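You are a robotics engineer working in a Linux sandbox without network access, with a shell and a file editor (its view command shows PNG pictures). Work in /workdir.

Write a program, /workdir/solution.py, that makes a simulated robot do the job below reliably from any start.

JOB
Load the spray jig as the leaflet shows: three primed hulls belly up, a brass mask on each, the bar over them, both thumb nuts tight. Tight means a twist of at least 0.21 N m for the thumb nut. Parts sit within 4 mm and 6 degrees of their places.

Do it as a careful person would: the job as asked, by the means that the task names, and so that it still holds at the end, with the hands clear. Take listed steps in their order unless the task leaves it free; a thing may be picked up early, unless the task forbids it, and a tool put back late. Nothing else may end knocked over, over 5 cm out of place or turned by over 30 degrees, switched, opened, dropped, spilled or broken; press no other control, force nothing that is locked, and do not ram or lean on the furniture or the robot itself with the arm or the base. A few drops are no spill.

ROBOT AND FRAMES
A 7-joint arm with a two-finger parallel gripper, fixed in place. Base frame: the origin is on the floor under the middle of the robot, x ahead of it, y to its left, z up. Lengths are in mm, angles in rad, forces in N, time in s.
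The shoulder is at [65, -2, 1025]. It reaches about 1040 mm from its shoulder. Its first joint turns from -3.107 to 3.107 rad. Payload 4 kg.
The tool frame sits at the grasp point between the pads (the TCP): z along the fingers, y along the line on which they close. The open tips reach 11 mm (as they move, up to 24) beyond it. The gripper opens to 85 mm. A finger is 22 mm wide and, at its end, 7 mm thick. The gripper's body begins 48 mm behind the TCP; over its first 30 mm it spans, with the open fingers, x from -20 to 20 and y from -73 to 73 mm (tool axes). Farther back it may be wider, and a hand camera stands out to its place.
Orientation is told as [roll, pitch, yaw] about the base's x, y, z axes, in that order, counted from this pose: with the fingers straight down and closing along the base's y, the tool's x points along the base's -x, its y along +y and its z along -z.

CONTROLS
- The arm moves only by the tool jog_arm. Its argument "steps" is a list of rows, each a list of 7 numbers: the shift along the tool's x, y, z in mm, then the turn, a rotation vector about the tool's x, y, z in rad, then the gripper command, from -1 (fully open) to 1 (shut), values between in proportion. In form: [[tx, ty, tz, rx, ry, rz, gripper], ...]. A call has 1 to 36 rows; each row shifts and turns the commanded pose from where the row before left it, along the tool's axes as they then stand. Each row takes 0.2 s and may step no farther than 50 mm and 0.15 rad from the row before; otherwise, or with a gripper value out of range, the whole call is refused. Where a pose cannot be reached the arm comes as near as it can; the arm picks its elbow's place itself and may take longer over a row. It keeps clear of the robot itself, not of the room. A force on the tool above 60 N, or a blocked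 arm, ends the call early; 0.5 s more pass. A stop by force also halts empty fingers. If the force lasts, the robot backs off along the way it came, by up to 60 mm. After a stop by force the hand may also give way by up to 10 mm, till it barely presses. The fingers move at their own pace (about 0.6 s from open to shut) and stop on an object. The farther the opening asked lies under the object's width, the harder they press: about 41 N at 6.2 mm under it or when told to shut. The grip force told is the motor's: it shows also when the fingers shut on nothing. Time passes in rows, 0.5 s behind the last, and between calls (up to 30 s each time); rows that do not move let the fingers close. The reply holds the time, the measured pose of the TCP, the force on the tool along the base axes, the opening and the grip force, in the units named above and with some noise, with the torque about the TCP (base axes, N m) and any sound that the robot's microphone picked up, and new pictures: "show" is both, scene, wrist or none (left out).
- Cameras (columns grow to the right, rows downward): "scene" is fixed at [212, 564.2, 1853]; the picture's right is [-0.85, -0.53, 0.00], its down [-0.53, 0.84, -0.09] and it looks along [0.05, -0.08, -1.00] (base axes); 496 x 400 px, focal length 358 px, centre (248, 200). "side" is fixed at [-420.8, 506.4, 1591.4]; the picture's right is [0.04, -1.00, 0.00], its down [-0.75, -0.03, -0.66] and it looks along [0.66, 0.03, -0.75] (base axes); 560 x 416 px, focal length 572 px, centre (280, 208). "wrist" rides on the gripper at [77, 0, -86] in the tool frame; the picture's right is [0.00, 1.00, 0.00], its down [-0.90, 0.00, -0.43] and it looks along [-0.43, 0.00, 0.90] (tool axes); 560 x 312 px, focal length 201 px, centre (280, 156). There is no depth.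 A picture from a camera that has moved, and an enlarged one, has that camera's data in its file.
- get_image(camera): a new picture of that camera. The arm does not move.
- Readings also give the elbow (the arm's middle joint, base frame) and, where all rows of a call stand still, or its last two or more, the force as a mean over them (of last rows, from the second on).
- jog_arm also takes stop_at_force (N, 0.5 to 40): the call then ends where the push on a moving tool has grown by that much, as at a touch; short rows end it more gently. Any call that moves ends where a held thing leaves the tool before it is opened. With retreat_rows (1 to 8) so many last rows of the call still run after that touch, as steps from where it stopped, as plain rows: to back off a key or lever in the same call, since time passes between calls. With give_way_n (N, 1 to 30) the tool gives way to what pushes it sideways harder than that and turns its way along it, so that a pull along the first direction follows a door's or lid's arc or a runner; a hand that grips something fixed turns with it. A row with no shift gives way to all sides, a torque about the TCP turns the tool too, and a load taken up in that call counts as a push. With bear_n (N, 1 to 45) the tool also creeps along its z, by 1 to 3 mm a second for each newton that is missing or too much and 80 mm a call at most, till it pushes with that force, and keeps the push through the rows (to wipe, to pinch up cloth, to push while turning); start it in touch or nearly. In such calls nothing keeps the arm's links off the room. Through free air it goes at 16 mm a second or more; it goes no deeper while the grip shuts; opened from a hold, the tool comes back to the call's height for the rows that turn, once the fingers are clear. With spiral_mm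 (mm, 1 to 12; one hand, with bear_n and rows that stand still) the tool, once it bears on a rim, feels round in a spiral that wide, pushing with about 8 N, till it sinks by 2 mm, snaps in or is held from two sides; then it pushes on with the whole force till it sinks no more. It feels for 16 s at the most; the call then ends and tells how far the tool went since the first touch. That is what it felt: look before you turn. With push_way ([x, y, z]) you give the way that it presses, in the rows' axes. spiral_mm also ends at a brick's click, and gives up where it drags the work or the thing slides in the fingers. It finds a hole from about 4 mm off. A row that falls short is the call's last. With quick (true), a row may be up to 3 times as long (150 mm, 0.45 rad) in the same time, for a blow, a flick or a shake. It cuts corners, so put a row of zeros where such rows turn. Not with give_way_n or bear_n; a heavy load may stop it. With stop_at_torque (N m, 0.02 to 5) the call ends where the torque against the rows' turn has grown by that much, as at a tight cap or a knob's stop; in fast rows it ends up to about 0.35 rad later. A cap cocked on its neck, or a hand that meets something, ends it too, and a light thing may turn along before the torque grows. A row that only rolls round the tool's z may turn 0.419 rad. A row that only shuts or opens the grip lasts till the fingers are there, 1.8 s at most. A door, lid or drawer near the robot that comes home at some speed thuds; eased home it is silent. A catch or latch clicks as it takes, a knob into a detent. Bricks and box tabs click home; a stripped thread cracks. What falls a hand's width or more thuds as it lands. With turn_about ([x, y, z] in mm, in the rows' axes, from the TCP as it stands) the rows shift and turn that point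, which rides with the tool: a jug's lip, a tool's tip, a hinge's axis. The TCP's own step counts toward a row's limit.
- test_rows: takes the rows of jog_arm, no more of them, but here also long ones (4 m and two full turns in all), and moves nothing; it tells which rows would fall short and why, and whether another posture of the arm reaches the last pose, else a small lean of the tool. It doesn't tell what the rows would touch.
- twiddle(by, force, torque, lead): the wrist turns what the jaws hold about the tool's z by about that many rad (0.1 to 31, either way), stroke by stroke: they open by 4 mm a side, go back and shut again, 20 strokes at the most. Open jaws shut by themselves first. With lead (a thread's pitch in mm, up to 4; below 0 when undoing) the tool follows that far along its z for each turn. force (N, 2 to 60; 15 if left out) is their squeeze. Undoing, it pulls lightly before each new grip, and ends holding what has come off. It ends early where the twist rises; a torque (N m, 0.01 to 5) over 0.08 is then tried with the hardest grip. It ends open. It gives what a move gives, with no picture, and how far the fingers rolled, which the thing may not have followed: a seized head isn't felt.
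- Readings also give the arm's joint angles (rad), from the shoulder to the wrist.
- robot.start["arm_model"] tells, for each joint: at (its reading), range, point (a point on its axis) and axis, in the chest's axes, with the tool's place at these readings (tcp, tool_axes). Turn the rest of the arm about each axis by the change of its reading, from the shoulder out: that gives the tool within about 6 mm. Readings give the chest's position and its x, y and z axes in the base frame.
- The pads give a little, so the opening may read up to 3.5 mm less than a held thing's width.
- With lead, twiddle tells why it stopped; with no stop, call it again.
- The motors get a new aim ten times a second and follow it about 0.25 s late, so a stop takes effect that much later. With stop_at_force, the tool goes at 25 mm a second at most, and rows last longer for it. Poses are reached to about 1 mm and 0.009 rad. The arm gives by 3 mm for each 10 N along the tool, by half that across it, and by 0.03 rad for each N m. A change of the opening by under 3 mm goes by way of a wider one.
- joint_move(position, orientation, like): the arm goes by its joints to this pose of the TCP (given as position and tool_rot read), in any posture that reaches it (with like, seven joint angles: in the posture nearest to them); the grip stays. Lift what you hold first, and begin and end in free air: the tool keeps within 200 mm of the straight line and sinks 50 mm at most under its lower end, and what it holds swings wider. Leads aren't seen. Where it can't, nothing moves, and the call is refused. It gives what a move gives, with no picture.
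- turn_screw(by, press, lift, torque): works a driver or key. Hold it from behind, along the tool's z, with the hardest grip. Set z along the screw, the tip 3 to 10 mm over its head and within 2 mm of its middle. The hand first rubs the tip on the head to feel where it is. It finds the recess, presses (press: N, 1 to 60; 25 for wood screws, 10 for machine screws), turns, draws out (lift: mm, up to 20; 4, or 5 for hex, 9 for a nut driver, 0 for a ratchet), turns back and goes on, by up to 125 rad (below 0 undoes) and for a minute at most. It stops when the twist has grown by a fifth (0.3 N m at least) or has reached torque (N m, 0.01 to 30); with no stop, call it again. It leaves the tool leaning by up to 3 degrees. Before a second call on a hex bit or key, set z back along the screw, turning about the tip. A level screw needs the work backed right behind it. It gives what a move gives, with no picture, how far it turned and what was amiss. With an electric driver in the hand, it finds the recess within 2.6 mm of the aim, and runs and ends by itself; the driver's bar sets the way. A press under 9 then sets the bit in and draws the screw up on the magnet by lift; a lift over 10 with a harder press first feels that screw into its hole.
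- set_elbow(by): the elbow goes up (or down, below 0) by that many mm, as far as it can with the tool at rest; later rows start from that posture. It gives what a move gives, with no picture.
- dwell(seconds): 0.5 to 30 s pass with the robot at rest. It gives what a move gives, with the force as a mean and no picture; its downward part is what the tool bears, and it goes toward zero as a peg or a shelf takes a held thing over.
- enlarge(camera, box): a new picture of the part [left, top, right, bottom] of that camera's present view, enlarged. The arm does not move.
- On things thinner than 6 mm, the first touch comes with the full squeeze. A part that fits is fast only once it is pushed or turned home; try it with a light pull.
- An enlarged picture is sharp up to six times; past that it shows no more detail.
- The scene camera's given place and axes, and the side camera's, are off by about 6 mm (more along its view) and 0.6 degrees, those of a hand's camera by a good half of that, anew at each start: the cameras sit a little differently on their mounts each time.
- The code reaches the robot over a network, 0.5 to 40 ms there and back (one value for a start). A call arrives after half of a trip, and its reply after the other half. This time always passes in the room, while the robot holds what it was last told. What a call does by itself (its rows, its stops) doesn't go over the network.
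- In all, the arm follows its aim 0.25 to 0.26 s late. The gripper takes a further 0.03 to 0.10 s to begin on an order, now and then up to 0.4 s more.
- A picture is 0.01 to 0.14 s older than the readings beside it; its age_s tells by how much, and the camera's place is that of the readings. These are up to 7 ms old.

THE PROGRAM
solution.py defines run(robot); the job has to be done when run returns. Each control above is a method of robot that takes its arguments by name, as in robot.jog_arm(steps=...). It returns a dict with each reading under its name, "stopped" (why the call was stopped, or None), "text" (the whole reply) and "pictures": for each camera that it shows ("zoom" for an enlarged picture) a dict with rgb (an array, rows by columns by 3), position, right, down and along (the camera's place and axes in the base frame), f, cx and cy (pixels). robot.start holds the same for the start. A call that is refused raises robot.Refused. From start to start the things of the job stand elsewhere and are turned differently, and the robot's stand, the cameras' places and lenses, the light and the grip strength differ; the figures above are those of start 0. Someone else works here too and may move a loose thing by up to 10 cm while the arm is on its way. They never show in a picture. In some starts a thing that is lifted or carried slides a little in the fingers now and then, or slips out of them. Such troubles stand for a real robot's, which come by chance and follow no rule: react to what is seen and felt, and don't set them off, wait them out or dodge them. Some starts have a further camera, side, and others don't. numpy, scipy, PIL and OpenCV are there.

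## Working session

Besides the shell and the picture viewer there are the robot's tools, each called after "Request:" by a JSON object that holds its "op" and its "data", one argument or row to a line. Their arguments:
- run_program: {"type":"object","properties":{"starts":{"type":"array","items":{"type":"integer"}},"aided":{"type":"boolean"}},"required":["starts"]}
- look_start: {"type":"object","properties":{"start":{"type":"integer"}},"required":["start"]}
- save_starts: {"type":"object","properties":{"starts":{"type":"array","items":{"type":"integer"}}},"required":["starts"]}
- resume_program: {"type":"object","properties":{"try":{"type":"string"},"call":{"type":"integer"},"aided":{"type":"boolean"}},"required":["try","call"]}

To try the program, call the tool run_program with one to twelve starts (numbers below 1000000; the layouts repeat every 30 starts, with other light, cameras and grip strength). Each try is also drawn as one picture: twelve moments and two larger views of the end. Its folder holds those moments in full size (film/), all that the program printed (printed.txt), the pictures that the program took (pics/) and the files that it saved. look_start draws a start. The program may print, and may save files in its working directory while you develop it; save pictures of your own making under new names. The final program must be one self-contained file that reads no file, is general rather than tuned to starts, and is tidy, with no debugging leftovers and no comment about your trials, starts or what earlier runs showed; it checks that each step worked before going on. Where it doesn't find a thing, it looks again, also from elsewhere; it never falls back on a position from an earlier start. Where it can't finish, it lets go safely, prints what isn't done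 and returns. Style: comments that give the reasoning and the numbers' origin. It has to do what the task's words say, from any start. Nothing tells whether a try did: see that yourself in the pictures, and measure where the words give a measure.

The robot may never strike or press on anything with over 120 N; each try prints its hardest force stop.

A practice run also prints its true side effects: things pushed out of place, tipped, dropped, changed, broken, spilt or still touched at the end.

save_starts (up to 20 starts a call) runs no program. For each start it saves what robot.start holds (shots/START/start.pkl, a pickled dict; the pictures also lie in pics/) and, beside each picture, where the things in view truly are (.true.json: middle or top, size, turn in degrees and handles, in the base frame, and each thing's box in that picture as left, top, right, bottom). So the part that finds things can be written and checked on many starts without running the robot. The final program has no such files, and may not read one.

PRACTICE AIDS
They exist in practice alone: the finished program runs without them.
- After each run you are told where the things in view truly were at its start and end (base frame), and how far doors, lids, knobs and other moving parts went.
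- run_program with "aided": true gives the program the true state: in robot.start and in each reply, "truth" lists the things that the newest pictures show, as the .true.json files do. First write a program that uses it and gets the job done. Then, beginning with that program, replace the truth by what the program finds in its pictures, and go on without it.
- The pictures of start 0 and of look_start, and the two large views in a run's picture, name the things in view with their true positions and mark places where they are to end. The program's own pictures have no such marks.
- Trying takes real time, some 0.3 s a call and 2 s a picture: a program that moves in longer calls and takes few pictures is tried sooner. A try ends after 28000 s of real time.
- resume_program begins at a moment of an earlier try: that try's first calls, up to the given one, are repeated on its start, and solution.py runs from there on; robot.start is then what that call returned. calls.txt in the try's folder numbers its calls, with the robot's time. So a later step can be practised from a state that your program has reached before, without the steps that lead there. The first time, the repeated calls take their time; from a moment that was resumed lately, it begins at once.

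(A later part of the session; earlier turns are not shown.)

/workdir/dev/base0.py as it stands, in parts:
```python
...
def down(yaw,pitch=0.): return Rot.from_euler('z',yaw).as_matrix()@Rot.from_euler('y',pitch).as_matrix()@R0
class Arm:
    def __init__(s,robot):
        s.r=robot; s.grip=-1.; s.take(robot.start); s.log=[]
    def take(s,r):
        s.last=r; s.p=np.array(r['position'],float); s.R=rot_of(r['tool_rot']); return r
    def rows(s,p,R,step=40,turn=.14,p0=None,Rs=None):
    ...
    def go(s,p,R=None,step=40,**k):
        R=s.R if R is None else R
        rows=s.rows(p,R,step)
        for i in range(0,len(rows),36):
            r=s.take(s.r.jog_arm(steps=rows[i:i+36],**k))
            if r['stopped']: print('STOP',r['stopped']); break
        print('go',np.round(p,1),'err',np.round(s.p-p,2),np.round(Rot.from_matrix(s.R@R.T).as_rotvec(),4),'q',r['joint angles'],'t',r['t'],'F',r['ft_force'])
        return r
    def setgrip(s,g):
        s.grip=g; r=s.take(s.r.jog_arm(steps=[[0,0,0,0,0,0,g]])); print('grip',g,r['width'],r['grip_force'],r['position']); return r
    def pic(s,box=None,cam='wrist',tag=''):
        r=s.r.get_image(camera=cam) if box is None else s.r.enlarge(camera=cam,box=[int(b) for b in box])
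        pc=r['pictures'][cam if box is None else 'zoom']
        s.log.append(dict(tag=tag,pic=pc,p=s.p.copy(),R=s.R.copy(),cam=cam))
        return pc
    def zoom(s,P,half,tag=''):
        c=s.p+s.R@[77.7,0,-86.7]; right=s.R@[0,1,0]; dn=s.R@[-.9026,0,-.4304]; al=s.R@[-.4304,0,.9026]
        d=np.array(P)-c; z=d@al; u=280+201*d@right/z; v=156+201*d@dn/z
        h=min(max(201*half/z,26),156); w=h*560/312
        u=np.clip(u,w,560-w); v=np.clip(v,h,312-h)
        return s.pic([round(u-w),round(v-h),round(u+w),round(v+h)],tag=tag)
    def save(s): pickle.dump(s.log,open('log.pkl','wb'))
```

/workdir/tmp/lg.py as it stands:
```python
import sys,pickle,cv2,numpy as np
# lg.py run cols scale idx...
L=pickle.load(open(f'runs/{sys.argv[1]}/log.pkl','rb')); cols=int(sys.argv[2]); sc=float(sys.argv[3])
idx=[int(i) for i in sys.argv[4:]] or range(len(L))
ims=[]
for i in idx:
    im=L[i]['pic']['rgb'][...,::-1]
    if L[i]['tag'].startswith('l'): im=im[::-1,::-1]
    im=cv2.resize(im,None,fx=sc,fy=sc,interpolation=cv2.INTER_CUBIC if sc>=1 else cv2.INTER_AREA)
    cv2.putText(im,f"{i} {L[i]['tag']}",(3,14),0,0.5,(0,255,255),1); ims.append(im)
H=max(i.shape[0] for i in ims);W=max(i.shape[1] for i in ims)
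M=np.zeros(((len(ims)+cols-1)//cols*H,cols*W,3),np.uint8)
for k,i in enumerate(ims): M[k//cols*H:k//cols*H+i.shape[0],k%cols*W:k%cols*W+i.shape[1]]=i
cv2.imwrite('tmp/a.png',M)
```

View /workdir/tmp/a.png

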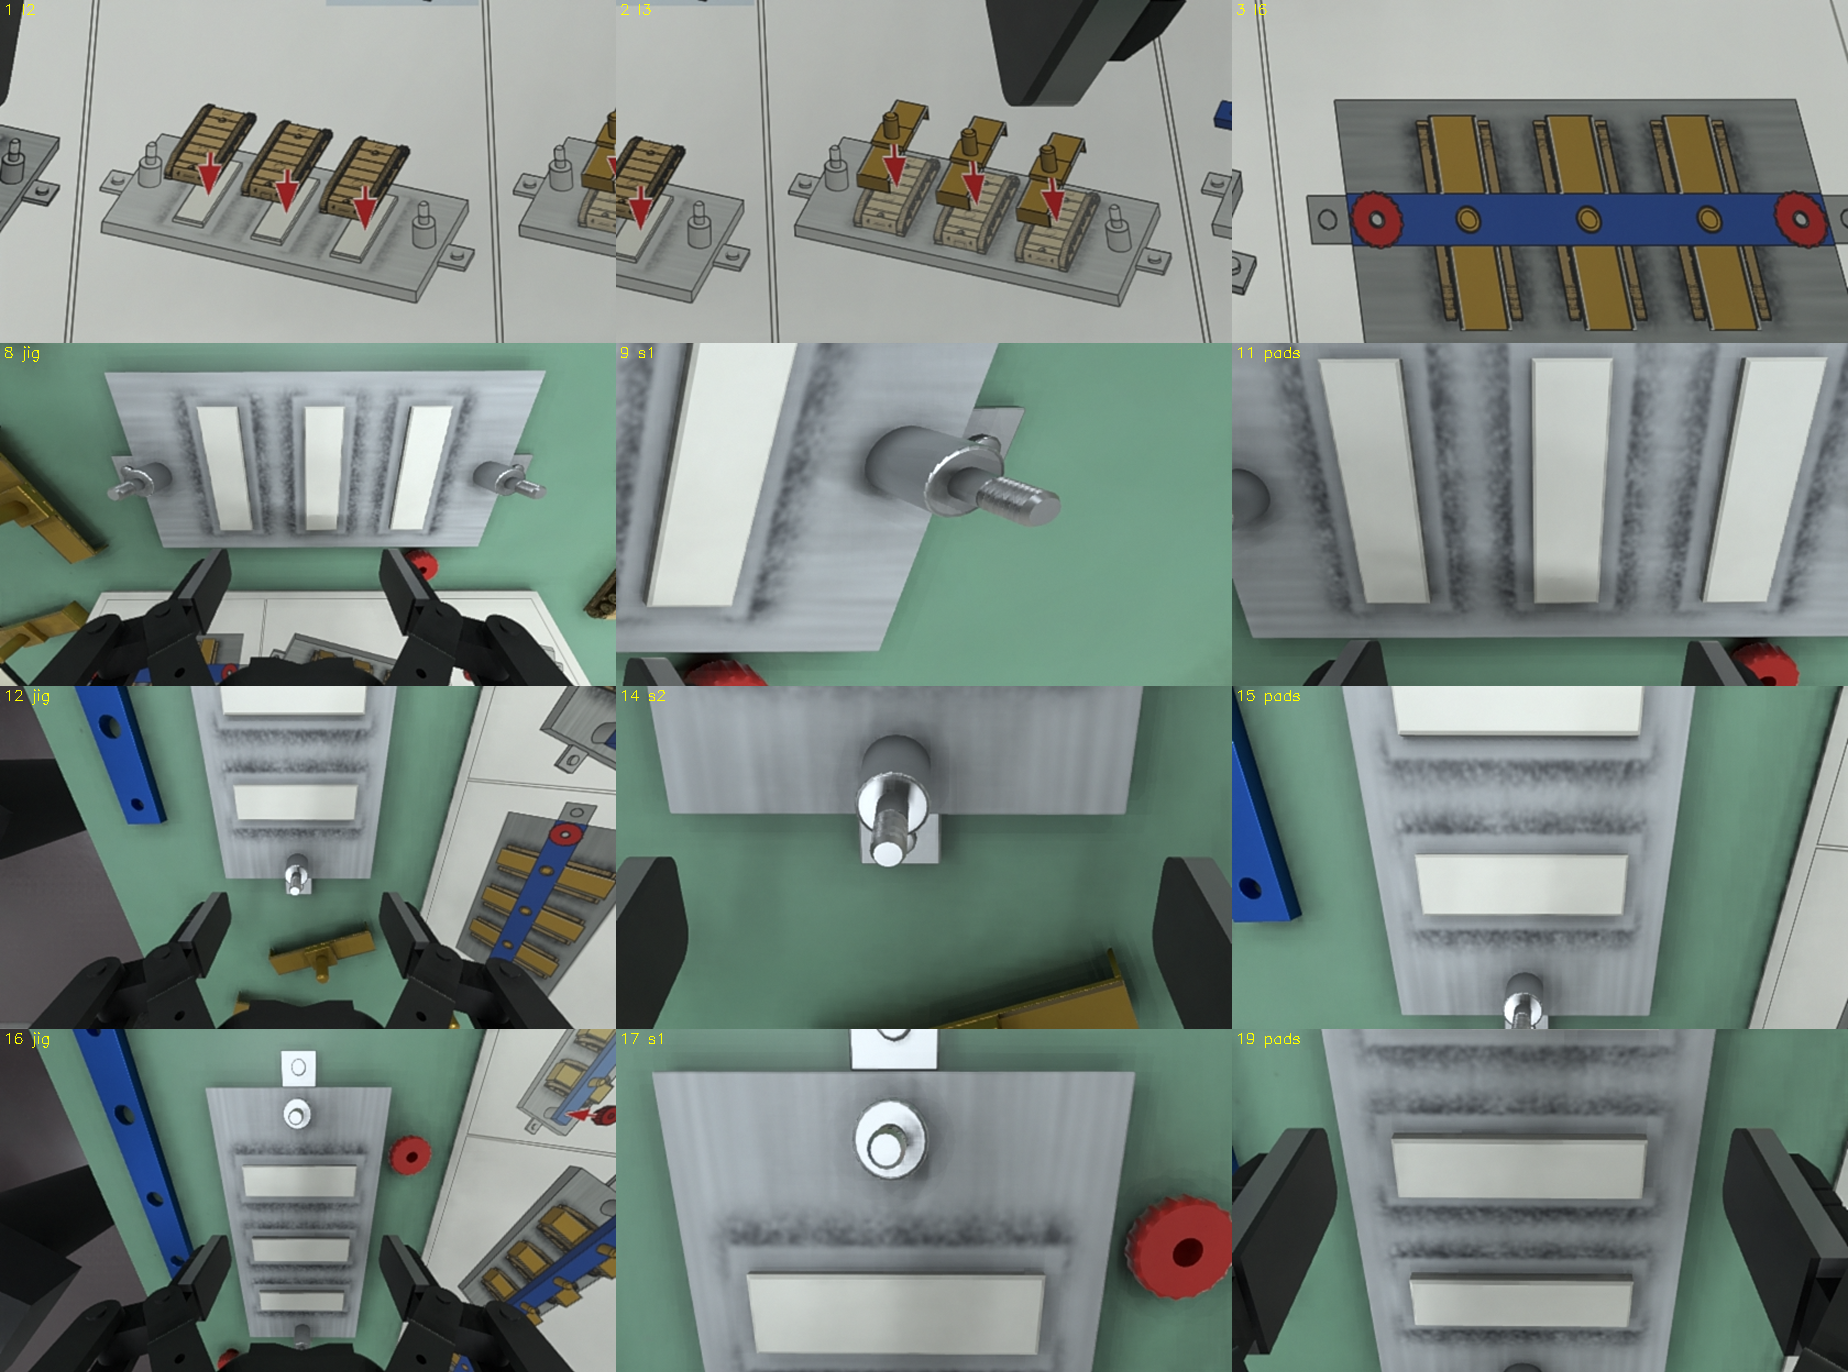

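```bash
cd /workdir; cat > dev/fit0.py <<'E'
import numpy as np, cv2, pickle
from scipy.spatial.transform import Rotation as Rot
from scipy.optimize import least_squares
from scipy.ndimage import map_coordinates, gaussian_filter1d
class View:
    def __init__(s,pic):
        s.rgb=pic['rgb'].astype(np.float32); A=np.array([pic['right'],pic['down'],pic['along']],float).T
        u,_,vt=np.linalg.svd(A); s.A=u@vt; s.c=np.array(pic['position'],float); s.f=pic['f']; s.k=np.array([pic['cx']-.5,pic['cy']-.5])
    def proj(s,P,m):
        q=((P-s.c)@s.A-m[:3])@Rot.from_rotvec(m[3:6]/1000).as_matrix()
        x=q[:,:2]/q[:,2:]
        if len(m)>6: x=x*(1+m[6]/1000+m[7]/1000*(x**2).sum(1,keepdims=True))
        return s.f*x+s.k
    def ray(s,uv,m):
        d=np.c_[(np.atleast_2d(uv)-s.k)/s.f,np.ones(len(np.atleast_2d(uv)))]
        return s.c+s.A@m[:3], d@Rot.from_rotvec(m[3:6]/1000).as_matrix().T@s.A.T
    def onz(s,uv,z,m):
        c,d=s.ray(uv,m); return c+d*((z-c[2])/d[:,2:])
def box(x0,x1,y0,y1,z0,z1): return np.array([[x,y,z] for x in (x0,x1) for y in (y0,y1) for z in (z0,z1)],float)
def ring(x,y,r,z,n=24):
    a=np.arange(n)*2*np.pi/n; return np.c_[x+r*np.cos(a),y+r*np.sin(a),np.full(n,float(z))]
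def cyl(x,y,r,z0,z1,n=24): return np.r_[ring(x,y,r,z0,n),ring(x,y,r,z1,n)]
def place(P,x,y,z,yaw):
    c,s=np.cos(yaw),np.sin(yaw); return P@np.array([[c,s,0],[-s,c,0],[0,0,1]])+[x,y,z]
def outline(view,pieces,m,use,step=6,hide=None):
    """samples (piece,i,j,t,normal)"""
    uv=[view.proj(P,m) for P in pieces]; hs=[cv2.convexHull(u.astype(np.float32),returnPoints=False)[:,0] for u in uv]
    off=np.cumsum([0]+[len(P) for P in pieces]); out=[]; H,W=view.rgb.shape[:2]
    for k in use:
        h=hs[k]; cen=uv[k].mean(0); carry=step/2
        for i,j in zip(h,np.roll(h,-1)):
            a,b=uv[k][i],uv[k][j]; L=np.linalg.norm(b-a)
            if L<1e-3: continue
            n=np.array([b[1]-a[1],a[0]-b[0]])/L
            if n@(a-cen)<0: n=-n
            ts=np.arange(carry,L,step); carry=(carry-L)%step
            for t in ts/L:
                p=view.proj((pieces[k][i]*(1-t)+pieces[k][j]*t)[None],m)[0]
                if not(3<p[0]<W-4 and 3<p[1]<H-4): continue
                q=p+n*1.5
                if any(cv2.pointPolygonTest(uv[o][hs[o]].astype(np.float32),(float(q[0]),float(q[1])),False)>=0 for o in (range(len(pieces)) if hide is None else hide) if o!=k): continue
                out.append((off[k]+i,off[k]+j,t,*n,*p))
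    return np.array(out).reshape(-1,7)
def search(F,p,n,rng,thr):
    s=np.arange(-rng-2,rng+2.01,.5); pts=p[:,None]+n[:,None]*s[None,:,None]; tn=n[:,::-1]*[1,-1]
    prof=sum(map_coordinates(F,[(pts+k*tn[:,None])[...,1],(pts+k*tn[:,None])[...,0]],order=1,mode='nearest') for k in (-1,0,1))/3
    g=-gaussian_filter1d(prof,1.5,axis=1,order=1)*2
    w=g*np.exp(-.5*(s/(rng+.5))**2); k=w[:,3:-3].argmax(1)+3; r=np.arange(len(k))
    for _ in range(2): k=np.clip(k+np.argmax(np.stack([g[r,k-1],g[r,k],g[r,k+1]]),0)-1,1,len(s)-2)
    a,b,c=g[r,k-1],g[r,k],g[r,k+1]; d=s[k]+.25*np.clip((a-c)/np.minimum(a-2*b+c,-1e-6),-2,2)
    return d,b>thr
def fit(views,model,x0,names,free,groups,rngs,m0,mfree=(),step=6,verbose=True):
    """groups: list of (use, hide, feature fn, thr)"""
    x=dict(zip(names,x0)) if names else dict(x0); m=np.array(m0,float); mfree=list(mfree)
    for rng in rngs:
        data=[]; pcs=model(x)
        for v in views:
            ppm=v.f/np.linalg.norm(v.c-np.concatenate(pcs).mean(0))
            for gi,(use,hide,fn,thr) in enumerate(groups):
                S=outline(v,pcs,m,use,step,hide)
                if not len(S): continue
                d,ok=search(fn(v.rgb),S[:,5:7],S[:,3:5],max(2,rng*ppm),thr)
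                if ok.any(): data.append((v,S[ok],(S[:,5:7]+S[:,3:5]*d[:,None])[ok],gi))
        def res(z):
            xx=dict(x); xx.update(zip(free,z)); mm=m.copy(); mm[mfree]=z[len(free):]
            P=np.concatenate(model(xx)); o=[]
            for v,S,q,gi in data:
                X=P[S[:,0].astype(int)]*(1-S[:,2:3])+P[S[:,1].astype(int)]*S[:,2:3]
                o.append(((v.proj(X,mm)-q)*S[:,3:5]).sum(1))
            return np.concatenate(o+[(z[:len(free)]-[x[k] for k in free])*.05])
        sol=least_squares(res,np.r_[[x[k] for k in free],m[mfree]],loss='cauchy',f_scale=max(.5,rng/2),max_nfev=15)
        x.update(zip(free,sol.x)); m[mfree]=sol.x[len(free):]
    if verbose: print('n',len(sol.fun),'med',np.median(abs(sol.fun)).round(3),{k:round(float(x[k]),2) for k in free},m.round(2))
    return x,m,data
def draw(v,pcs,m,data=None,sc=1):
    im=cv2.resize(np.ascontiguousarray(v.rgb[...,::-1]).astype(np.uint8),None,fx=sc,fy=sc,interpolation=cv2.INTER_CUBIC)
    for P in pcs:
        h=cv2.convexHull(((v.proj(P,m)+.5)*sc-.5).astype(np.float32)); cv2.polylines(im,[(h*16).astype(np.int32)],True,(255,0,255),1,cv2.LINE_AA,4)
    for vv,S,q,gi in data or []:
        if vv is v:
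            for p in q: cv2.circle(im,tuple(int(round((a+.5)*sc-.5)) for a in p),1,(0,255,255),-1)
    return im
def sheet(ims,cols,name='tmp/a.png'):
    H=max(i.shape[0] for i in ims);W=max(i.shape[1] for i in ims)
    M=np.zeros(((len(ims)+cols-1)//cols*H,cols*W,3),np.uint8)
    for k,i in enumerate(ims): M[k//cols*H:k//cols*H+i.shape[0],k%cols*W:k%cols*W+i.shape[1]]=i
    cv2.imwrite(name,M)
notgreen=lambda I:(I[...,0]+I[...,2])/2-I[...,1]
lum=lambda I:I.mean(2)
E
cat > tmp/j1.py <<'E'
import sys; sys.path.insert(0,'dev')
from fit0 import *
L=pickle.load(open('runs/005_start0/log.pkl','rb'))
V=[View(l['pic']) for l in L]
m=np.zeros(8)
print(V[8].onz(np.array([[96,26],[496,25],[435,184],[148,185],[277,58],[313,58],[308,170],[279,170],[374,58],[411,58]]),752,m))
def model(x):
    P=[box(-x['W']/2,x['W']/2,-x['L']/2,x['L']/2,0,x['H'])]
    for s in(-1,1): P.append(box(-x['tw']/2,x['tw']/2,s*x['L']/2,s*(x['L']/2+x['tl']),0,x['th']))
    for s in(-1,1): P.append(cyl(x['sx'],s*x['sy'],x['pr'],x['H'],x['ph']))
    for s in(-1,1): P.append(np.r_[cyl(x['sx'],s*x['sy'],x['sr'],x['ph'],x['sh']-1),ring(x['sx'],s*x['sy'],x['sr']-1,x['sh'])])
    for s in(-1,0,1): P.append(box(x['px']-x['pl']/2,x['px']+x['pl']/2,s*x['pitch']-x['pw']/2,s*x['pitch']+x['pw']/2,x['pz'],x['pz']))
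    return [place(p,x['x'],x['y'],740,np.radians(x['yaw'])) for p in P]
x=dict(x=331,y=498,yaw=45,W=120,L=270,H=12,tw=24,tl=22,th=4,sx=-1,sy=116,pr=9,ph=38,sr=4,sh=60,px=0,pl=80,pw=22,pitch=62,pz=16)
G=[([0],range(7),notgreen,4),([7,8,9],[3,4,5,6],lum,4)]
x,m,D=fit(V[4::4],model,x,None,['x','y','yaw','W','L','pl','pw','pitch'],G,[12,8,5],m,[0,1])
x,m,D=fit(V[4:],model,x,None,['x','y','yaw','W','L','H','pl','pw','pitch','pz','px'],G,[4,2,1,1],m,range(6),step=12)
pickle.dump((x,m),open('tmp/j1.pkl','wb'))
x2,m2,D2=fit(V[4:],model,x,None,['x','y','yaw','W','L','H','pl','pw','pitch','pz','px'],G,[1,1],m,range(8),step=12)
sheet([draw(V[i],model(x),m,D) for i in (8,9,11,14,17,19)],3)
E
time python3 tmp/j1.py
cat dev/base0.py - > solution.py <<'E'
def run(robot):
    a=Arm(robot)
    J=np.array([331.,498.,855]); y=np.radians(45)
    a.go(J+[0,0,200],down(y)); a.go(J,down(y))
    def raw(rows,**k):
        p0,R0_=a.p,a.R
        r=a.take(robot.jog_arm(steps=[list(x)+[-1] for x in rows],**k))
        print(len(rows),rows[0],k,'-> d',np.round(R0_.T@(a.p-p0),1),np.round(Rot.from_matrix(R0_.T@a.R).as_rotvec(),3),'pos',r['position'],r['tool_rot'],r['t'],r['ft_force'])
    z=[0]*6
    for i in range(3): raw([z])
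    raw([z]*5)
    for i in range(4): raw([[.5,0,0,0,0,0]])
    for i in range(4): raw([[-.5,0,0,0,0,0]])
    for i in range(3): raw([[0,2,0,0,0,0]])
    for i in range(3): raw([[0,-2,0,0,0,0]])
    for i in range(3): raw([[0,0,0,.004,0,0]])
    for i in range(3): raw([[0,0,0,-.004,0,0]])
    for i in range(3): raw([[0,0,5,0,0,0]]*2,stop_at_force=5)
    for i in range(3): raw([[0,0,-10,0,0,0]]+[z]*3)
    for i in range(3): raw([[20,0,0,0,0,0]]+[z]*3); raw([[-20,0,0,0,0,0]]+[z]*3)
    for i in range(6): a.go(J,down(y))
    print(robot.test_rows(steps=[[0,0,0,0,0,3,-1],[0,0,-800,0,0,0,-1]]))
E
```

```text
[[365.70239352 368.90366037 752.        ]
 [185.84723163 547.81685167 752.        ]
 [269.86520968 633.69541334 752.        ]
 [451.13554344 453.03799142 752.        ]
 [297.67516604 462.68435137 752.        ]
 [280.51576923 479.84197719 752.        ]
 [340.43191621 542.49007958 752.        ]
 [358.03074093 524.81763513 752.        ]
 [251.39313019 508.96161051 752.        ]
 [233.69971562 526.65319897 752.        ]]
n 1481 med 0.429 {'x': 317.57, 'y': 501.34, 'yaw': 45.15, 'W': 121.19, 'L': 257.01, 'pl': 83.73, 'pw': 23.86, 'pitch': 64.89} [ 1.17 -0.67  0.    0.    0.    0.    0.    0.  ]
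n 2838 med 0.223 {'x': 317.61, 'y': 501.58, 'yaw': 45.01, 'W': 124.4, 'L': 262.53, 'H': 2.71, 'pl': 86.17, 'pw': 25.07, 'pitch': 66.05, 'pz': 7.04, 'px': -0.19} [ 1.97 -2.76  3.87  2.88 -4.01  2.04  0.    0.  ]
n 2850 med 0.224 {'x': 317.62, 'y': 501.58, 'yaw': 45.01, 'W': 124.38, 'L': 262.48, 'H': 2.35, 'pl': 86.18, 'pw': 25.07, 'pitch': 66.04, 'pz': 6.67, 'px': -0.18} [ 1.96 -2.96  4.1   2.59 -3.97  2.06  0.89 -0.31]
real	0m16.952s
user	0m20.637s
sys	0m0.907s
```

Request:
{"op": "run_program", "data": {
  "starts": [0],
  "aided": true
}}

```text
start 0: the program ran to its end; ended at 42 s after 45 calls; force stops 0; side effects: none; picture: runs/006_start0/film.png
truly, at the start (base frame, mm): primed hull middle [38.0, 644.0, 749.0], turned 128.0 degrees; brass belly mask middle [641.0, 409.0, 761.0], turned 154.0 degrees; primed hull middle [105.0, 693.0, 749.0], turned -68.0 degrees; brass belly mask middle [488.0, 363.0, 761.0], turned 66.0 degrees; primed hull middle [178.0, 785.0, 749.0], turned -137.0 degrees; brass belly mask middle [528.0, 251.0, 761.0], turned 27.0 degrees; clamp bar middle [198.0, 450.0, 745.0], turned 137.0 degrees; thumb nut middle [315.0, 620.0, 749.0], turned 25.0 degrees; thumb nut middle [381.0, 307.0, 749.0], turned -48.0 degrees
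truly, at the end (base frame, mm): primed hull middle [38.0, 644.0, 749.0], turned 128.0 degrees; brass belly mask middle [641.0, 409.0, 761.0], turned 154.0 degrees; primed hull middle [105.0, 693.0, 749.0], turned -68.0 degrees; brass belly mask middle [488.0, 363.0, 761.0], turned 66.0 degrees; primed hull middle [178.0, 785.0, 749.0], turned -137.0 degrees; brass belly mask middle [528.0, 251.0, 761.0], turned 27.0 degrees; clamp bar middle [198.0, 450.0, 745.0], turned 137.0 degrees; thumb nut middle [315.0, 620.0, 749.0], turned 25.0 degrees; thumb nut middle [381.0, 307.0, 749.0], turned -48.0 degrees; spray jig leaflet middle [469.0, 653.0, 873.0], turned -45.0 degrees
-0.1 -0.4] [ 0.0035  0.0035 -0.0004] q [0.538, 1.204, -1.381, 1.297, 1.164, 1.494, 2.143] t 39.0 F [-0.6, -0.9, 0.5]
go [331. 498. 855.] err [0.6 0.6 0.9] [-0.0035 -0.0007 -0.0004] q [0.545, 1.203, -1.377, 1.286, 1.162, 1.503, 2.147] t 39.8 F [0.5, -0.1, 0.6]
go [331. 498. 855.] err [ 0.9  0.6 -0.4] [ 0.0014 -0.0085  0.0006] q [0.541, 1.211, -1.391, 1.299, 1.185, 1.506, 2.133] t 40.5 F [-0.2, 0.1, 0.3]
go [331. 498. 855.] err [ 0.  -0.5  0.2] [0.0021 0.0078 0.0006] q [0.536, 1.215, -1.398, 1.293, 1.173, 1.508, 2.142] t 41.2 F [-0.5, 0.3, 0.0]
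go [331. 498. 855.] err [-0.3 -0.5  0. ] [-0.0021 -0.0049 -0.0004] q [0.541, 1.21, -1.391, 1.299, 1.18, 1.508, 2.133] t 41.9 F [-1.3, -0.3, 0.4]
{'stopped': None, 'text': 'would fall short: row 2 (row 2: joint 6 at its end (1 is at the shoulder); short by 493.0 mm and 0.0 rad; no clear posture reaches the last pose from here)', 'would fall short': 'row 2 (row 2: joint 6 at its end (1 is at the shoulder); short by 493.0 mm and 0.0 rad; no clear posture reaches the last pose from here)', 'truth': [{'name': 'primed hull', 'centre': [38.0, 644.0, 749.0], 'size': [100.0, 41.0, 18.0], 'yaw': 128.0, 'tilt': 0, 'foot_top_z': [740.0, 758.0]}, {'name': 'brass belly mask', 'centre': [641.0, 409.0, 761.0], 'size': [107.0, 27.0, 43.0], 'yaw': 154.0, 'tilt': 0, 'foot_top_z': [740.0, 783.0]}, {'name': 'primed hull', 'centre': [105.0, 693.0, 749.0], 'size': [100.0, 41.0, 18.0], 'yaw': -68.0, 'tilt': 0, 'foot_top_z': [740.0, 758.0]}, {'name': 'brass belly mask', 'centre': [488.0, 363.0, 761.0], 'size': [107.0, 27.0, 43.0], 'yaw': 66.0, 'tilt': 0, 'foot_top_z': [740.0, 783.0]}, {'name': 'primed hull', 'centre': [178.0, 785.0, 749.0], 'size': [100.0, 41.0, 18.0], 'yaw': -137.0, 'tilt': 0, 'foot_top_z': [740.0, 758.0]}, {'name': 'brass belly mask', 'centre': [528.0, 251.0, 761.0], 'size': [107.0, 27.0, 43.0], 'yaw': 27.0, 'tilt': 0, 'foot_top_z': [740.0, 783.0]}, {'name': 'clamp bar', 'centre': [198.0, 450.0, 745.0], 'size': [262.0, 26.0, 10.0], 'yaw': 137.0, 'tilt': 0, 'foot_top_z': [740.0, 750.0]}, {'name': 'thumb nut', 'centre': [315.0, 620.0, 749.0], 'size': [28.0, 28.0, 18.0], 'yaw': 25.0, 'tilt': 0, 'foot_top_z': [740.0, 758.0]}, {'name': 'thumb nut', 'centre': [381.0, 307.0, 749.0], 'size': [28.0, 28.0, 18.0], 'yaw': -48.0, 'tilt': 0, 'foot_top_z': [740.0, 758.0]}, {'name': 'spray jig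 leaflet', 'centre': [469.0, 653.0, 873.0], 'size': [420.0, 193.0, 265.0], 'yaw': -45.0, 'tilt': 0, 'foot_top_z': [740.0, 1005.0]}], 'pictures': {}}
```

View /workdir/tmp/a.png

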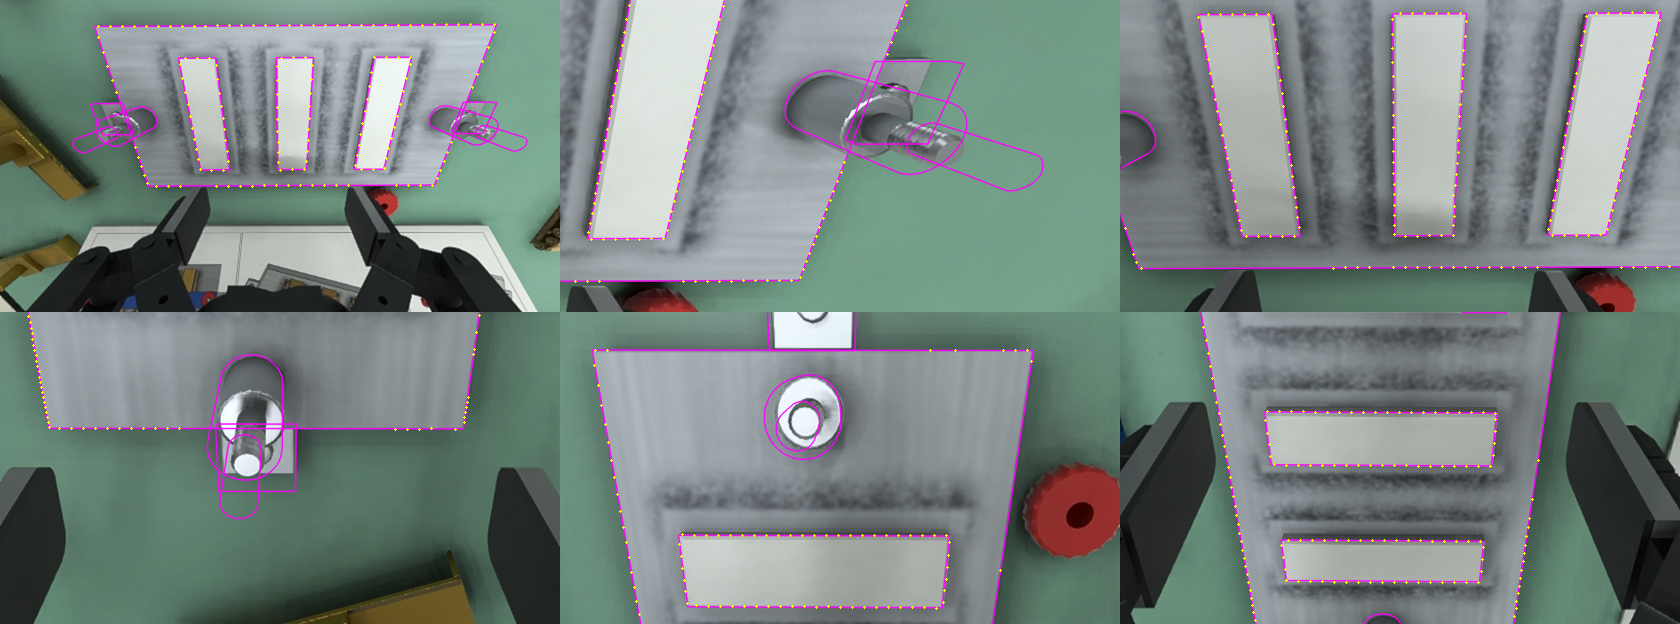

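```bash
cd /workdir; cut -c1-190 runs/006_start0/printed.txt | head -46
```

```text
go [ 331.  498. 1055.] err [-0.1  0.4 -0.1] [-0.      0.0099  0.0016] q [0.651, 1.004, -1.548, 0.88, 1.093, 1.904, 2.323] t 3.2 F [-0.4, 0.3, 1.2]
go [331. 498. 855.] err [ 0.9  1.4 -0.6] [ 0.0028 -0.0071 -0.0014] q [0.543, 1.21, -1.388, 1.295, 1.18, 1.503, 2.135] t 4.7 F [0.5, -0.1, 0.1]
1 [0, 0, 0, 0, 0, 0] {} -> d [ 0.3 -0.1 -0.1] [ 0.001  0.002 -0.   ] pos [331.8, 499.1, 854.5] [-0.004, -0.005, 0.784] 5.4 [0.3, -0.2, -0.8]
1 [0, 0, 0, 0, 0, 0] {} -> d [-0.  -0.  -0.1] [0. 0. 0.] pos [331.8, 499.1, 854.6] [-0.004, -0.005, 0.784] 6.2 [-0.2, -1.2, -0.1]
1 [0, 0, 0, 0, 0, 0] {} -> d [0. 0. 0.] [0. 0. 0.] pos [331.8, 499.1, 854.6] [-0.004, -0.005, 0.784] 6.9 [-0.2, 0.0, 0.1]
5 [0, 0, 0, 0, 0, 0] {} -> d [0. 0. 0.] [0. 0. 0.] pos [331.8, 499.1, 854.6] [-0.004, -0.005, 0.784] 8.4 [0.9, 0.7, -0.6]
1 [0.5, 0, 0, 0, 0, 0] {} -> d [1.1 0.1 0.1] [-0.002 -0.002  0.   ] pos [331.0, 498.4, 854.5] [-0.002, -0.007, 0.784] 9.1 [0.1, 0.0, -0.2]
1 [0.5, 0, 0, 0, 0, 0] {} -> d [ 0.1 -1.1  0. ] [0. 0. 0.] pos [331.7, 497.6, 854.5] [-0.002, -0.007, 0.784] 9.9 [-0.2, -0.3, 0.6]
1 [0.5, 0, 0, 0, 0, 0] {} -> d [-0.   0.1 -0.1] [0. 0. 0.] pos [331.6, 497.7, 854.6] [-0.002, -0.007, 0.784] 10.6 [-0.3, -0.3, 0.2]
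1 [0.5, 0, 0, 0, 0, 0] {} -> d [ 1.1 -0.7  0.1] [0. 0. 0.] pos [331.3, 496.4, 854.5] [-0.002, -0.007, 0.784] 11.3 [-0.2, -0.2, 0.5]
1 [-0.5, 0, 0, 0, 0, 0] {} -> d [-0.1  0.1  0. ] [0. 0. 0.] pos [331.3, 496.5, 854.5] [-0.002, -0.007, 0.784] 12.0 [0.1, 0.4, -0.4]
1 [-0.5, 0, 0, 0, 0, 0] {} -> d [-0.9 -0.2 -0.2] [0. 0. 0.] pos [332.1, 497.0, 854.7] [-0.002, -0.007, 0.784] 12.8 [0.5, 0.0, 0.5]
1 [-0.5, 0, 0, 0, 0, 0] {} -> d [0.  0.  0.1] [ 0.     0.002 -0.   ] pos [332.1, 497.0, 854.6] [-0.002, -0.005, 0.784] 13.5 [-0.4, -1.2, 0.0]
1 [-0.5, 0, 0, 0, 0, 0] {} -> d [-1.1  0.8 -0.1] [-0.    -0.002  0.   ] pos [332.3, 498.3, 854.7] [-0.002, -0.007, 0.784] 14.2 [-0.4, 0.4, 0.1]
1 [0, 2, 0, 0, 0, 0] {} -> d [-0.2  0.9 -0. ] [-0.     0.001 -0.   ] pos [331.8, 499.1, 854.7] [-0.002, -0.006, 0.784] 14.9 [-0.1, 0.1, -0.2]
1 [0, 2, 0, 0, 0, 0] {} -> d [0.4 2.5 0.3] [0. 0. 0.] pos [329.8, 500.6, 854.4] [-0.002, -0.006, 0.784] 15.6 [-0.6, 0.5, 0.2]
1 [0, 2, 0, 0, 0, 0] {} -> d [-0.5  0.9 -0.3] [ 0.    -0.001  0.   ] pos [329.5, 501.6, 854.7] [-0.002, -0.007, 0.784] 16.4 [0.2, -0.3, -0.4]
1 [0, -2, 0, 0, 0, 0] {} -> d [ 0.5 -0.8  0.5] [0.    0.002 0.001] pos [329.7, 500.7, 854.2] [-0.002, -0.005, 0.783] 17.1 [0.6, 0.3, 1.1]
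1 [0, -2, 0, 0, 0, 0] {} -> d [ 0.5 -1.9 -0.2] [-0.    -0.002 -0.001] pos [330.7, 499.0, 854.4] [-0.002, -0.007, 0.784] 17.8 [0.2, -0.3, 0.7]
1 [0, -2, 0, 0, 0, 0] {} -> d [-0.6 -2.5 -0.2] [0. 0. 0.] pos [332.9, 497.7, 854.6] [-0.002, -0.007, 0.784] 18.5 [-0.1, -0.2, 0.3]
1 [0, 0, 0, 0.004, 0, 0] {} -> d [-0.   0.1 -0.1] [ 0.009  0.003 -0.   ] pos [332.8, 497.8, 854.7] [-0.011, -0.004, 0.784] 19.3 [0.2, -0.4, -0.4]
1 [0, 0, 0, 0.004, 0, 0] {} -> d [0. 0. 0.] [ 0.    -0.001  0.   ] pos [332.8, 497.8, 854.7] [-0.011, -0.005, 0.784] 20.0 [-0.7, -0.1, -0.1]
1 [0, 0, 0, 0.004, 0, 0] {} -> d [ 0.1  0.1 -0. ] [0.008 0.003 0.001] pos [332.7, 497.8, 854.7] [-0.019, -0.002, 0.783] 20.7 [1.0, -0.4, -0.4]
1 [0, 0, 0, -0.004, 0, 0] {} -> d [-1.1 -0.1 -0.3] [-0.008 -0.003 -0.001] pos [333.5, 498.5, 855.0] [-0.011, -0.005, 0.784] 21.4 [0.1, 0.0, -0.5]
1 [0, 0, 0, -0.004, 0, 0] {} -> d [ 0.5 -0.9  0.1] [0. 0. 0.] pos [333.8, 497.5, 854.9] [-0.011, -0.005, 0.784] 22.2 [0.3, 0.8, 0.1]
1 [0, 0, 0, -0.004, 0, 0] {} -> d [-0.  -0.  -0.1] [0. 0. 0.] pos [333.8, 497.5, 855.0] [-0.011, -0.005, 0.784] 22.9 [-1.0, 0.1, 0.1]
2 [0, 0, 5, 0, 0, 0] {'stop_at_force': 5} -> d [ 0.5  0.6 10.3] [-0.     0.002 -0.   ] pos [333.1, 497.5, 844.7] [-0.011, -0.003, 0.784] 23.8 [0.6, 0.3, -0.2]
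2 [0, 0, 5, 0, 0, 0] {'stop_at_force': 5} -> d [-0.   0.6  9.6] [ 0.    -0.002  0.   ] pos [332.8, 497.9, 835.1] [-0.011, -0.005, 0.784] 24.7 [0.0, 0.0, 0.3]
2 [0, 0, 5, 0, 0, 0] {'stop_at_force': 5} -> d [-0.1 -0.  10.4] [0. 0. 0.] pos [333.0, 497.9, 824.7] [-0.011, -0.005, 0.784] 25.6 [0.4, -0.2, 0.3]
4 [0, 0, -10, 0, 0, 0] {} -> d [ -0.   0. -10.] [0. 0. 0.] pos [332.9, 498.0, 834.7] [-0.011, -0.005, 0.784] 27.0 [0.4, -0.3, 0.1]
4 [0, 0, -10, 0, 0, 0] {} -> d [  0.    0.5 -10.6] [0. 0. 0.] pos [332.4, 498.4, 845.3] [-0.011, -0.005, 0.784] 28.3 [0.0, 0.1, -0.1]
4 [0, 0, -10, 0, 0, 0] {} -> d [ 0.3 -0.3 -9.6] [0. 0. 0.] pos [332.3, 498.0, 854.9] [-0.011, -0.005, 0.784] 29.6 [0.6, 0.2, -0.5]
4 [20, 0, 0, 0, 0, 0] {} -> d [20.7 -0.1  0.5] [0. 0. 0.] pos [317.7, 483.3, 854.3] [-0.011, -0.005, 0.784] 31.0 [-0.1, 0.8, -0.7]
4 [-20, 0, 0, 0, 0, 0] {} -> d [-19.9  -0.4   0.6] [0. 0. 0.] pos [332.1, 497.1, 853.8] [-0.011, -0.005, 0.784] 32.3 [0.2, 0.4, 0.1]
4 [20, 0, 0, 0, 0, 0] {} -> d [19.9  0.4  0.3] [0. 0. 0.] pos [317.7, 483.3, 853.4] [-0.011, -0.005, 0.784] 33.6 [0.4, 0.6, 0.3]
4 [-20, 0, 0, 0, 0, 0] {} -> d [-19.2   0.   -1.5] [0. 0. 0.] pos [331.3, 496.9, 855.0] [-0.011, -0.005, 0.784] 34.9 [-0.4, 1.0, -0.1]
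4 [20, 0, 0, 0, 0, 0] {} -> d [19.9 -0.2  0.4] [0. 0. 0.] pos [317.3, 482.7, 854.5] [-0.011, -0.005, 0.784] 36.2 [0.0, -0.6, 0.0]
4 [-20, 0, 0, 0, 0, 0] {} -> d [-20.6   0.7   0.1] [0. 0. 0.] pos [331.4, 497.7, 854.5] [-0.011, -0.005, 0.784] 37.6 [-0.1, -0.2, -0.4]
go [331. 498. 855.] err [ 0.3 -0.2 -0.1] [ 0.0035  0.0035 -0.0004] q [0.536, 1.204, -1.381, 1.297, 1.162, 1.494, 2.143] t 38.3 F [-0.6, 0.3, -0.2]
go [331. 498. 855.] err [ 0.1 -0.1 -0.4] [ 0.0035  0.0035 -0.0004] q [0.538, 1.204, -1.381, 1.297, 1.164, 1.494, 2.143] t 39.0 F [-0.6, -0.9, 0.5]
go [331. 498. 855.] err [0.6 0.6 0.9] [-0.0035 -0.0007 -0.0004] q [0.545, 1.203, -1.377, 1.286, 1.162, 1.503, 2.147] t 39.8 F [0.5, -0.1, 0.6]
go [331. 498. 855.] err [ 0.9  0.6 -0.4] [ 0.0014 -0.0085  0.0006] q [0.541, 1.211, -1.391, 1.299, 1.185, 1.506, 2.133] t 40.5 F [-0.2, 0.1, 0.3]
go [331. 498. 855.] err [ 0.  -0.5  0.2] [0.0021 0.0078 0.0006] q [0.536, 1.215, -1.398, 1.293, 1.173, 1.508, 2.142] t 41.2 F [-0.5, 0.3, 0.0]
go [331. 498. 855.] err [-0.3 -0.5  0. ] [-0.0021 -0.0049 -0.0004] q [0.541, 1.21, -1.391, 1.299, 1.18, 1.508, 2.133] t 41.9 F [-1.3, -0.3, 0.4]
{'stopped': None, 'text': 'would fall short: row 2 (row 2: joint 6 at its end (1 is at the shoulder); short by 493.0 mm and 0.0 rad; no clear posture reaches the last pose from here)', 'woul
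```

```bash
cd /workdir; python3 - <<'E'
s=open('dev/base0.py').read()
s=s.replace("s.log=[]","s.log=[]; s.cp,s.cR=s.p.copy(),s.R.copy()")
s=s.replace("rows=s.rows(p,R,step)","p=np.array(p,float); rows=s.rows(p,R,step,p0=s.cp,Rs=s.cR); s.cp,s.cR=p,R")
s=s.replace("if r['stopped']: print('STOP',r['stopped']); break","if r['stopped']: print('STOP',r['stopped']); s.cp,s.cR=s.p.copy(),R; break")
s=s.replace("""        print('go',np.round(p,1),'err',np.round(s.p-p,2),np.round(Rot.from_matrix(s.R@R.T).as_rotvec(),4),'q',r['joint angles'],'t',r['t'],'F',r['ft_force'])""",
"""        if np.linalg.norm(s.p-p)>3 or r['stopped']: print('go',np.round(p,1),'at',s.p,'q',r['joint angles'],'t',r['t'],'F',r['ft_force']); s.cp=s.p.copy()""")
open('dev/base0.py','w').write(s)
E
cat dev/base0.py - > solution.py <<'E'
def run(robot):
    a=Arm(robot)
    J=np.array([317.6,501.6,745]); y=np.radians(45)
    n=np.array([np.cos(y),np.sin(y),0]); t=np.array([-n[1],n[0],0]); Z=np.array([0,0,1.])
    U=lambda y: np.array([np.cos(y),np.sin(y),0])
    a.go(J+[0,0,300]-n*30,down(y))
    a.go(J+Z*120-n*60,down(y,-.6)); a.pic(tag='jig')
    a.zoom(J+t*115+Z*20,40,'s1'); a.zoom(J-t*115+Z*20,40,'s2'); a.zoom(J,45,'pads')
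    M=np.array([488,363,760.]); N=np.array([381,307,749.]); H=np.array([38,644,749.]); B=np.array([198,450,745.])
    for P,tag,half,views in ((M,'mask',(58,38,45,45),((66,0,75,25),(-24,0,75,25),(-24,-.6,110,-90),(66,-.6,110,-90))),
                        (N,'nut',(25,25,25),((45,0,60,50),(-45,0,60,0),(45,-.6,100,-100))),
                        (B,'bar',(90,90,40),((47,0,100,50),(-43,0,100,50),(47,-.5,100,-70))),
                        (H,'hull',(58,38,38,45),((-52,0,75,35),(38,0,75,35),(38,-.6,100,-90),(-52,-.6,130,-100)))):
        a.go(np.r_[a.p[:2],900],a.cR)
        for (yy,pt,dz,fw),h in zip(views,half):
            yy=np.radians(yy); a.go(np.r_[P[:2],740+dz]+U(yy)*fw,down(yy,pt)); a.zoom(P,h,tag)
    a.go(np.r_[a.p[:2],900],a.cR)
    a.go(J+Z*100,down(y)); a.setgrip(1); a.pic(tag='shut')
    for P in (J-n*80+t*0, J+t*33, J, J+t*115.5-n*1.2):
        if P is not None:
            if np.allclose(P,J-n*80): P=J-t*170-n*90
            a.go(np.r_[P[:2],830],down(y)); a.go(np.r_[P[:2],755],step=5,stop_at_force=3); r=robot.dwell(seconds=.5); print('touch',r['position'],r['ft_force']); a.go(np.r_[P[:2],830])
    a.setgrip(-1)
    yy=np.radians(-52); a.go(H+Z*100,down(yy)); a.setgrip(-.45); a.go(np.r_[H[:2],766]); a.pic(tag='pre'); a.setgrip(1); print(a.last['text']); a.pic(tag='held')
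    a.go(np.r_[H[:2],950]); a.pic(tag='held')
    a.go([60,560,1050],down(np.radians(-20),1.75)); a.pic(cam='side',tag='side')
    c=robot.start['pictures']['side']; d=a.p+a.R[:,2]*20-c['position']; u=280+c['f']*(d@c['right'])/(d@c['along']); v=208+c['f']*(d@c['down'])/(d@c['along'])
    try: a.pic([u-60,v-50,u+60,v+50],cam='side',tag='under')
    except Exception as e: print(e,u,v)
    a.save()
E
```

```text
(no output)
```

Request:
{"op": "run_program", "data": {
  "starts": [0]
}}

```text
start 0: the program ran to its end; ended at 95 s after 70 calls; force stops 0; side effects: sj hull1 is still touched; picture: runs/007_start0/film.png
truly, at the start (base frame, mm): primed hull middle [38.0, 644.0, 749.0], turned 128.0 degrees; brass belly mask middle [641.0, 409.0, 761.0], turned 154.0 degrees; primed hull middle [105.0, 693.0, 749.0], turned -68.0 degrees; brass belly mask middle [488.0, 363.0, 761.0], turned 66.0 degrees; primed hull middle [178.0, 785.0, 749.0], turned -137.0 degrees; brass belly mask middle [528.0, 251.0, 761.0], turned 27.0 degrees; clamp bar middle [198.0, 450.0, 745.0], turned 137.0 degrees; thumb nut middle [315.0, 620.0, 749.0], turned 25.0 degrees; thumb nut middle [381.0, 307.0, 749.0], turned -48.0 degrees
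truly, at the end (base frame, mm): primed hull middle [41.0, 570.0, 1053.0], turned -22.0 degrees; brass belly mask middle [641.0, 409.0, 761.0], turned 154.0 degrees; primed hull middle [105.0, 693.0, 749.0], turned -68.0 degrees; brass belly mask middle [469.0, 333.0, 761.0], turned 67.0 degrees; primed hull middle [178.0, 785.0, 749.0], turned -137.0 degrees; brass belly mask middle [528.0, 251.0, 761.0], turned 27.0 degrees; clamp bar middle [198.0, 450.0, 745.0], turned 137.0 degrees; thumb nut middle [315.0, 620.0, 749.0], turned 25.0 degrees; thumb nut middle [381.0, 307.0, 749.0], turned -48.0 degrees; side slide middle [-73.0, 787.0, 750.0], turned -40.0 degrees; side slide middle [23.0, 883.0, 750.0], turned -49.0 degrees
.023] t 59.4 F [0.0, -0.3, 1.0]
STOP stopped in row 10: the force on the tool changed by as much as was asked; the commanded pose now lies on the row's line, as far along as the tool got
go [374.2 317.8 755. ] at [473.9 357.7 784.9] q [0.159, 1.054, -0.955, 1.515, 0.883, 0.969, 3.042] t 62.0 F [-0.2, -0.2, 0.9]
touch [473.9, 357.7, 784.9] [0.1, -0.4, 2.4]
go [374.2 317.8 830. ] at [377.6 307.8 827.9] q [0.009, 0.894, -1.115, 1.881, 0.92, 0.89, 2.92] t 64.1 F [-0.4, -1.0, 0.6]
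go [294.3 524.9 830. ] at [275.5 513.  836.4] q [0.716, 0.965, -0.901, 1.395, 0.784, 1.131, 2.304] t 66.6 F [0.5, -0.1, 0.6]
STOP stopped in row 14: the force on the tool changed by as much as was asked; the commanded pose now lies on the row's line, as far along as the tool got
go [294.3 524.9 755. ] at [289.4 524.6 776.2] q [0.726, 1.072, -0.859, 1.386, 0.86, 1.037, 2.36] t 69.9 F [0.0, 0.0, 1.1]
touch [289.2, 524.7, 776.2] [0.8, -0.8, 0.3]
STOP stopped in row 12: the force on the tool changed by as much as was asked; the commanded pose now lies on the row's line, as far along as the tool got
go [317.6 501.6 755. ] at [316.6 504.  781.1] q [0.672, 1.051, -0.848, 1.403, 0.848, 1.04, 2.37] t 76.3 F [-0.4, 0.0, 1.1]
touch [316.8, 504.2, 781.1] [0.4, -0.6, 0.7]
go [235.1 582.4 830. ] at [231.  577.3 830.9] q [0.916, 1.044, -0.846, 1.169, 0.756, 1.227, 2.243] t 79.5 F [1.0, -0.4, -0.1]
STOP stopped in row 5: the force on the tool changed by as much as was asked; the commanded pose now lies on the row's line, as far along as the tool got
go [235.1 582.4 755. ] at [232.6 578.7 817.1] q [0.916, 1.065, -0.84, 1.176, 0.768, 1.201, 2.248] t 81.0 F [0.2, -1.0, 0.4]
touch [232.5, 578.9, 817.1] [-0.5, 0.0, 0.4]
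grip -1 84.9 0.0 [234.4, 582.5, 829.8]
grip -0.45 61.8 0.0 [37.2, 641.7, 848.6]
go [ 38. 644. 766.] at [ 35.4 642.  764.4] q [1.435, 1.105, -0.429, 1.023, 0.44, 1.084, 0.415] t 89.5 F [-0.1, 0.8, 0.5]
grip 1 40.7 40.4 [35.2, 641.9, 764.4]
t: 90.4
position: [35.2, 641.9, 764.4]
tool_rot: [0.009, 0.005, -0.876]
ft_force: [0.3, 0.1, 0.5]
mean force: [0.04, -0.37, 0.1]
torque: [-0.03, -0.05, 0.0]
width: 40.7
grip_force: 40.4
joint angles: [1.435, 1.107, -0.429, 1.021, 0.44, 1.086, 0.415]
elbow: [116.5, 369.1, 1216.8]
joints allow a turn about the tool's z of: [4.014, -2.967]
chest position: [0.1, -0.0, 1024.7]
chest axes: [[1.0, 0.0, 0.0], [0.0, 1.0, 0.0], [0.0, 0.0, 1.0]]
go [ 38. 644. 950.] at [ 38.3 640.5 951.5] q [1.445, 0.916, -0.473, 0.796, 0.377, 1.475, 0.506] t 92.0 F [0.6, 0.0, -0.9]
```

```bash
cd /workdir; cut -c1-220 runs/007_start0/printed.txt | head -14; python3 tmp/lg.py 007_start0 4 0.85 1 3 4 5 6 7 8 10 11 13 14 15 16 17 18 19 20 21 22 23
```

```text
go [310.3 236.3 840. ] at [325.  252.3 832.1] q [0.19, 0.59, -0.911, 2.532, 2.025, 0.665, 0.73] t 24.3 F [0.5, 0.0, 0.1]
go [325.  252.3 900. ] at [332.  251.2 898.6] q [0.099, 0.251, -0.853, 2.426, 1.405, 0.326, 1.379] t 25.8 F [-1.2, 0.3, 0.2]
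go [232.1 486.6 840. ] at [307.8 505.9 849.7] q [0.599, 1.049, -1.019, 1.257, 0.735, 1.267, 2.087] t 28.6 F [-0.2, -0.1, -0.2]
go [234.6 415.9 840. ] at [208.2 443.4 851.6] q [0.737, 0.731, -0.684, 1.67, 0.38, 0.918, 0.545] t 32.3 F [-0.5, 0.0, -0.7]
go [150.3 398.8 840. ] at [137.4 420.3 849.7] q [1.1, 0.559, -0.696, 2.14, 1.229, 0.723, 0.918] t 35.2 F [0.4, 0.0, 0.0]
go [137.4 420.3 900. ] at [145.4 419.2 899.4] q [0.986, 0.456, -0.798, 2.08, 1.03, 0.784, 1.15] t 36.3 F [-0.1, 0.2, 0.0]
go [ 59.5 616.4 815. ] at [112.5 634.6 824. ] q [1.201, 1.049, -0.559, 1.002, 0.368, 1.18, 0.269] t 39.5 F [-0.2, -0.8, -1.3]
go [ 65.6 665.5 815. ] at [ 77.5 679.1 818.4] q [1.25, 1.22, -0.84, 0.744, 0.654, 1.354, 1.724] t 42.4 F [-0.3, 0.4, 0.3]
go [-32.9 588.6 840. ] at [-49.2 628.  858.5] q [1.728, 0.984, -0.543, 1.14, 0.986, 1.29, 1.025] t 44.1 F [-0.5, 0.3, 0.0]
go [-23.6 722.8 870. ] at [-29.5 657.4 858.8] q [1.878, 1.417, -0.426, 0.019, 0.838, 1.936, 1.131] t 46.0 F [0.2, -0.3, 0.0]
go [-29.5 657.4 900. ] at [-24.  653.9 900.3] q [1.874, 1.358, -0.304, 0.021, 0.73, 1.979, 1.162] t 51.4 F [-0.2, 0.5, 0.1]
go [317.6 501.6 845. ] at [254.2 727.8 817.4] q [1.288, 1.435, -0.848, 0.04, 0.812, 1.597, 2.939] t 54.8 F [-0.4, 0.2, 0.2]
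grip 1 0.0 32.0 [254.1, 728.4, 818.1]
go [374.2 317.8 830. ] at [501.9 382.1 798.2] q [0.23, 1.08, -0.937, 1.34, 0.841, 1.075, 3.023] t 59.4 F [0.0, -0.3, 1.0]
```

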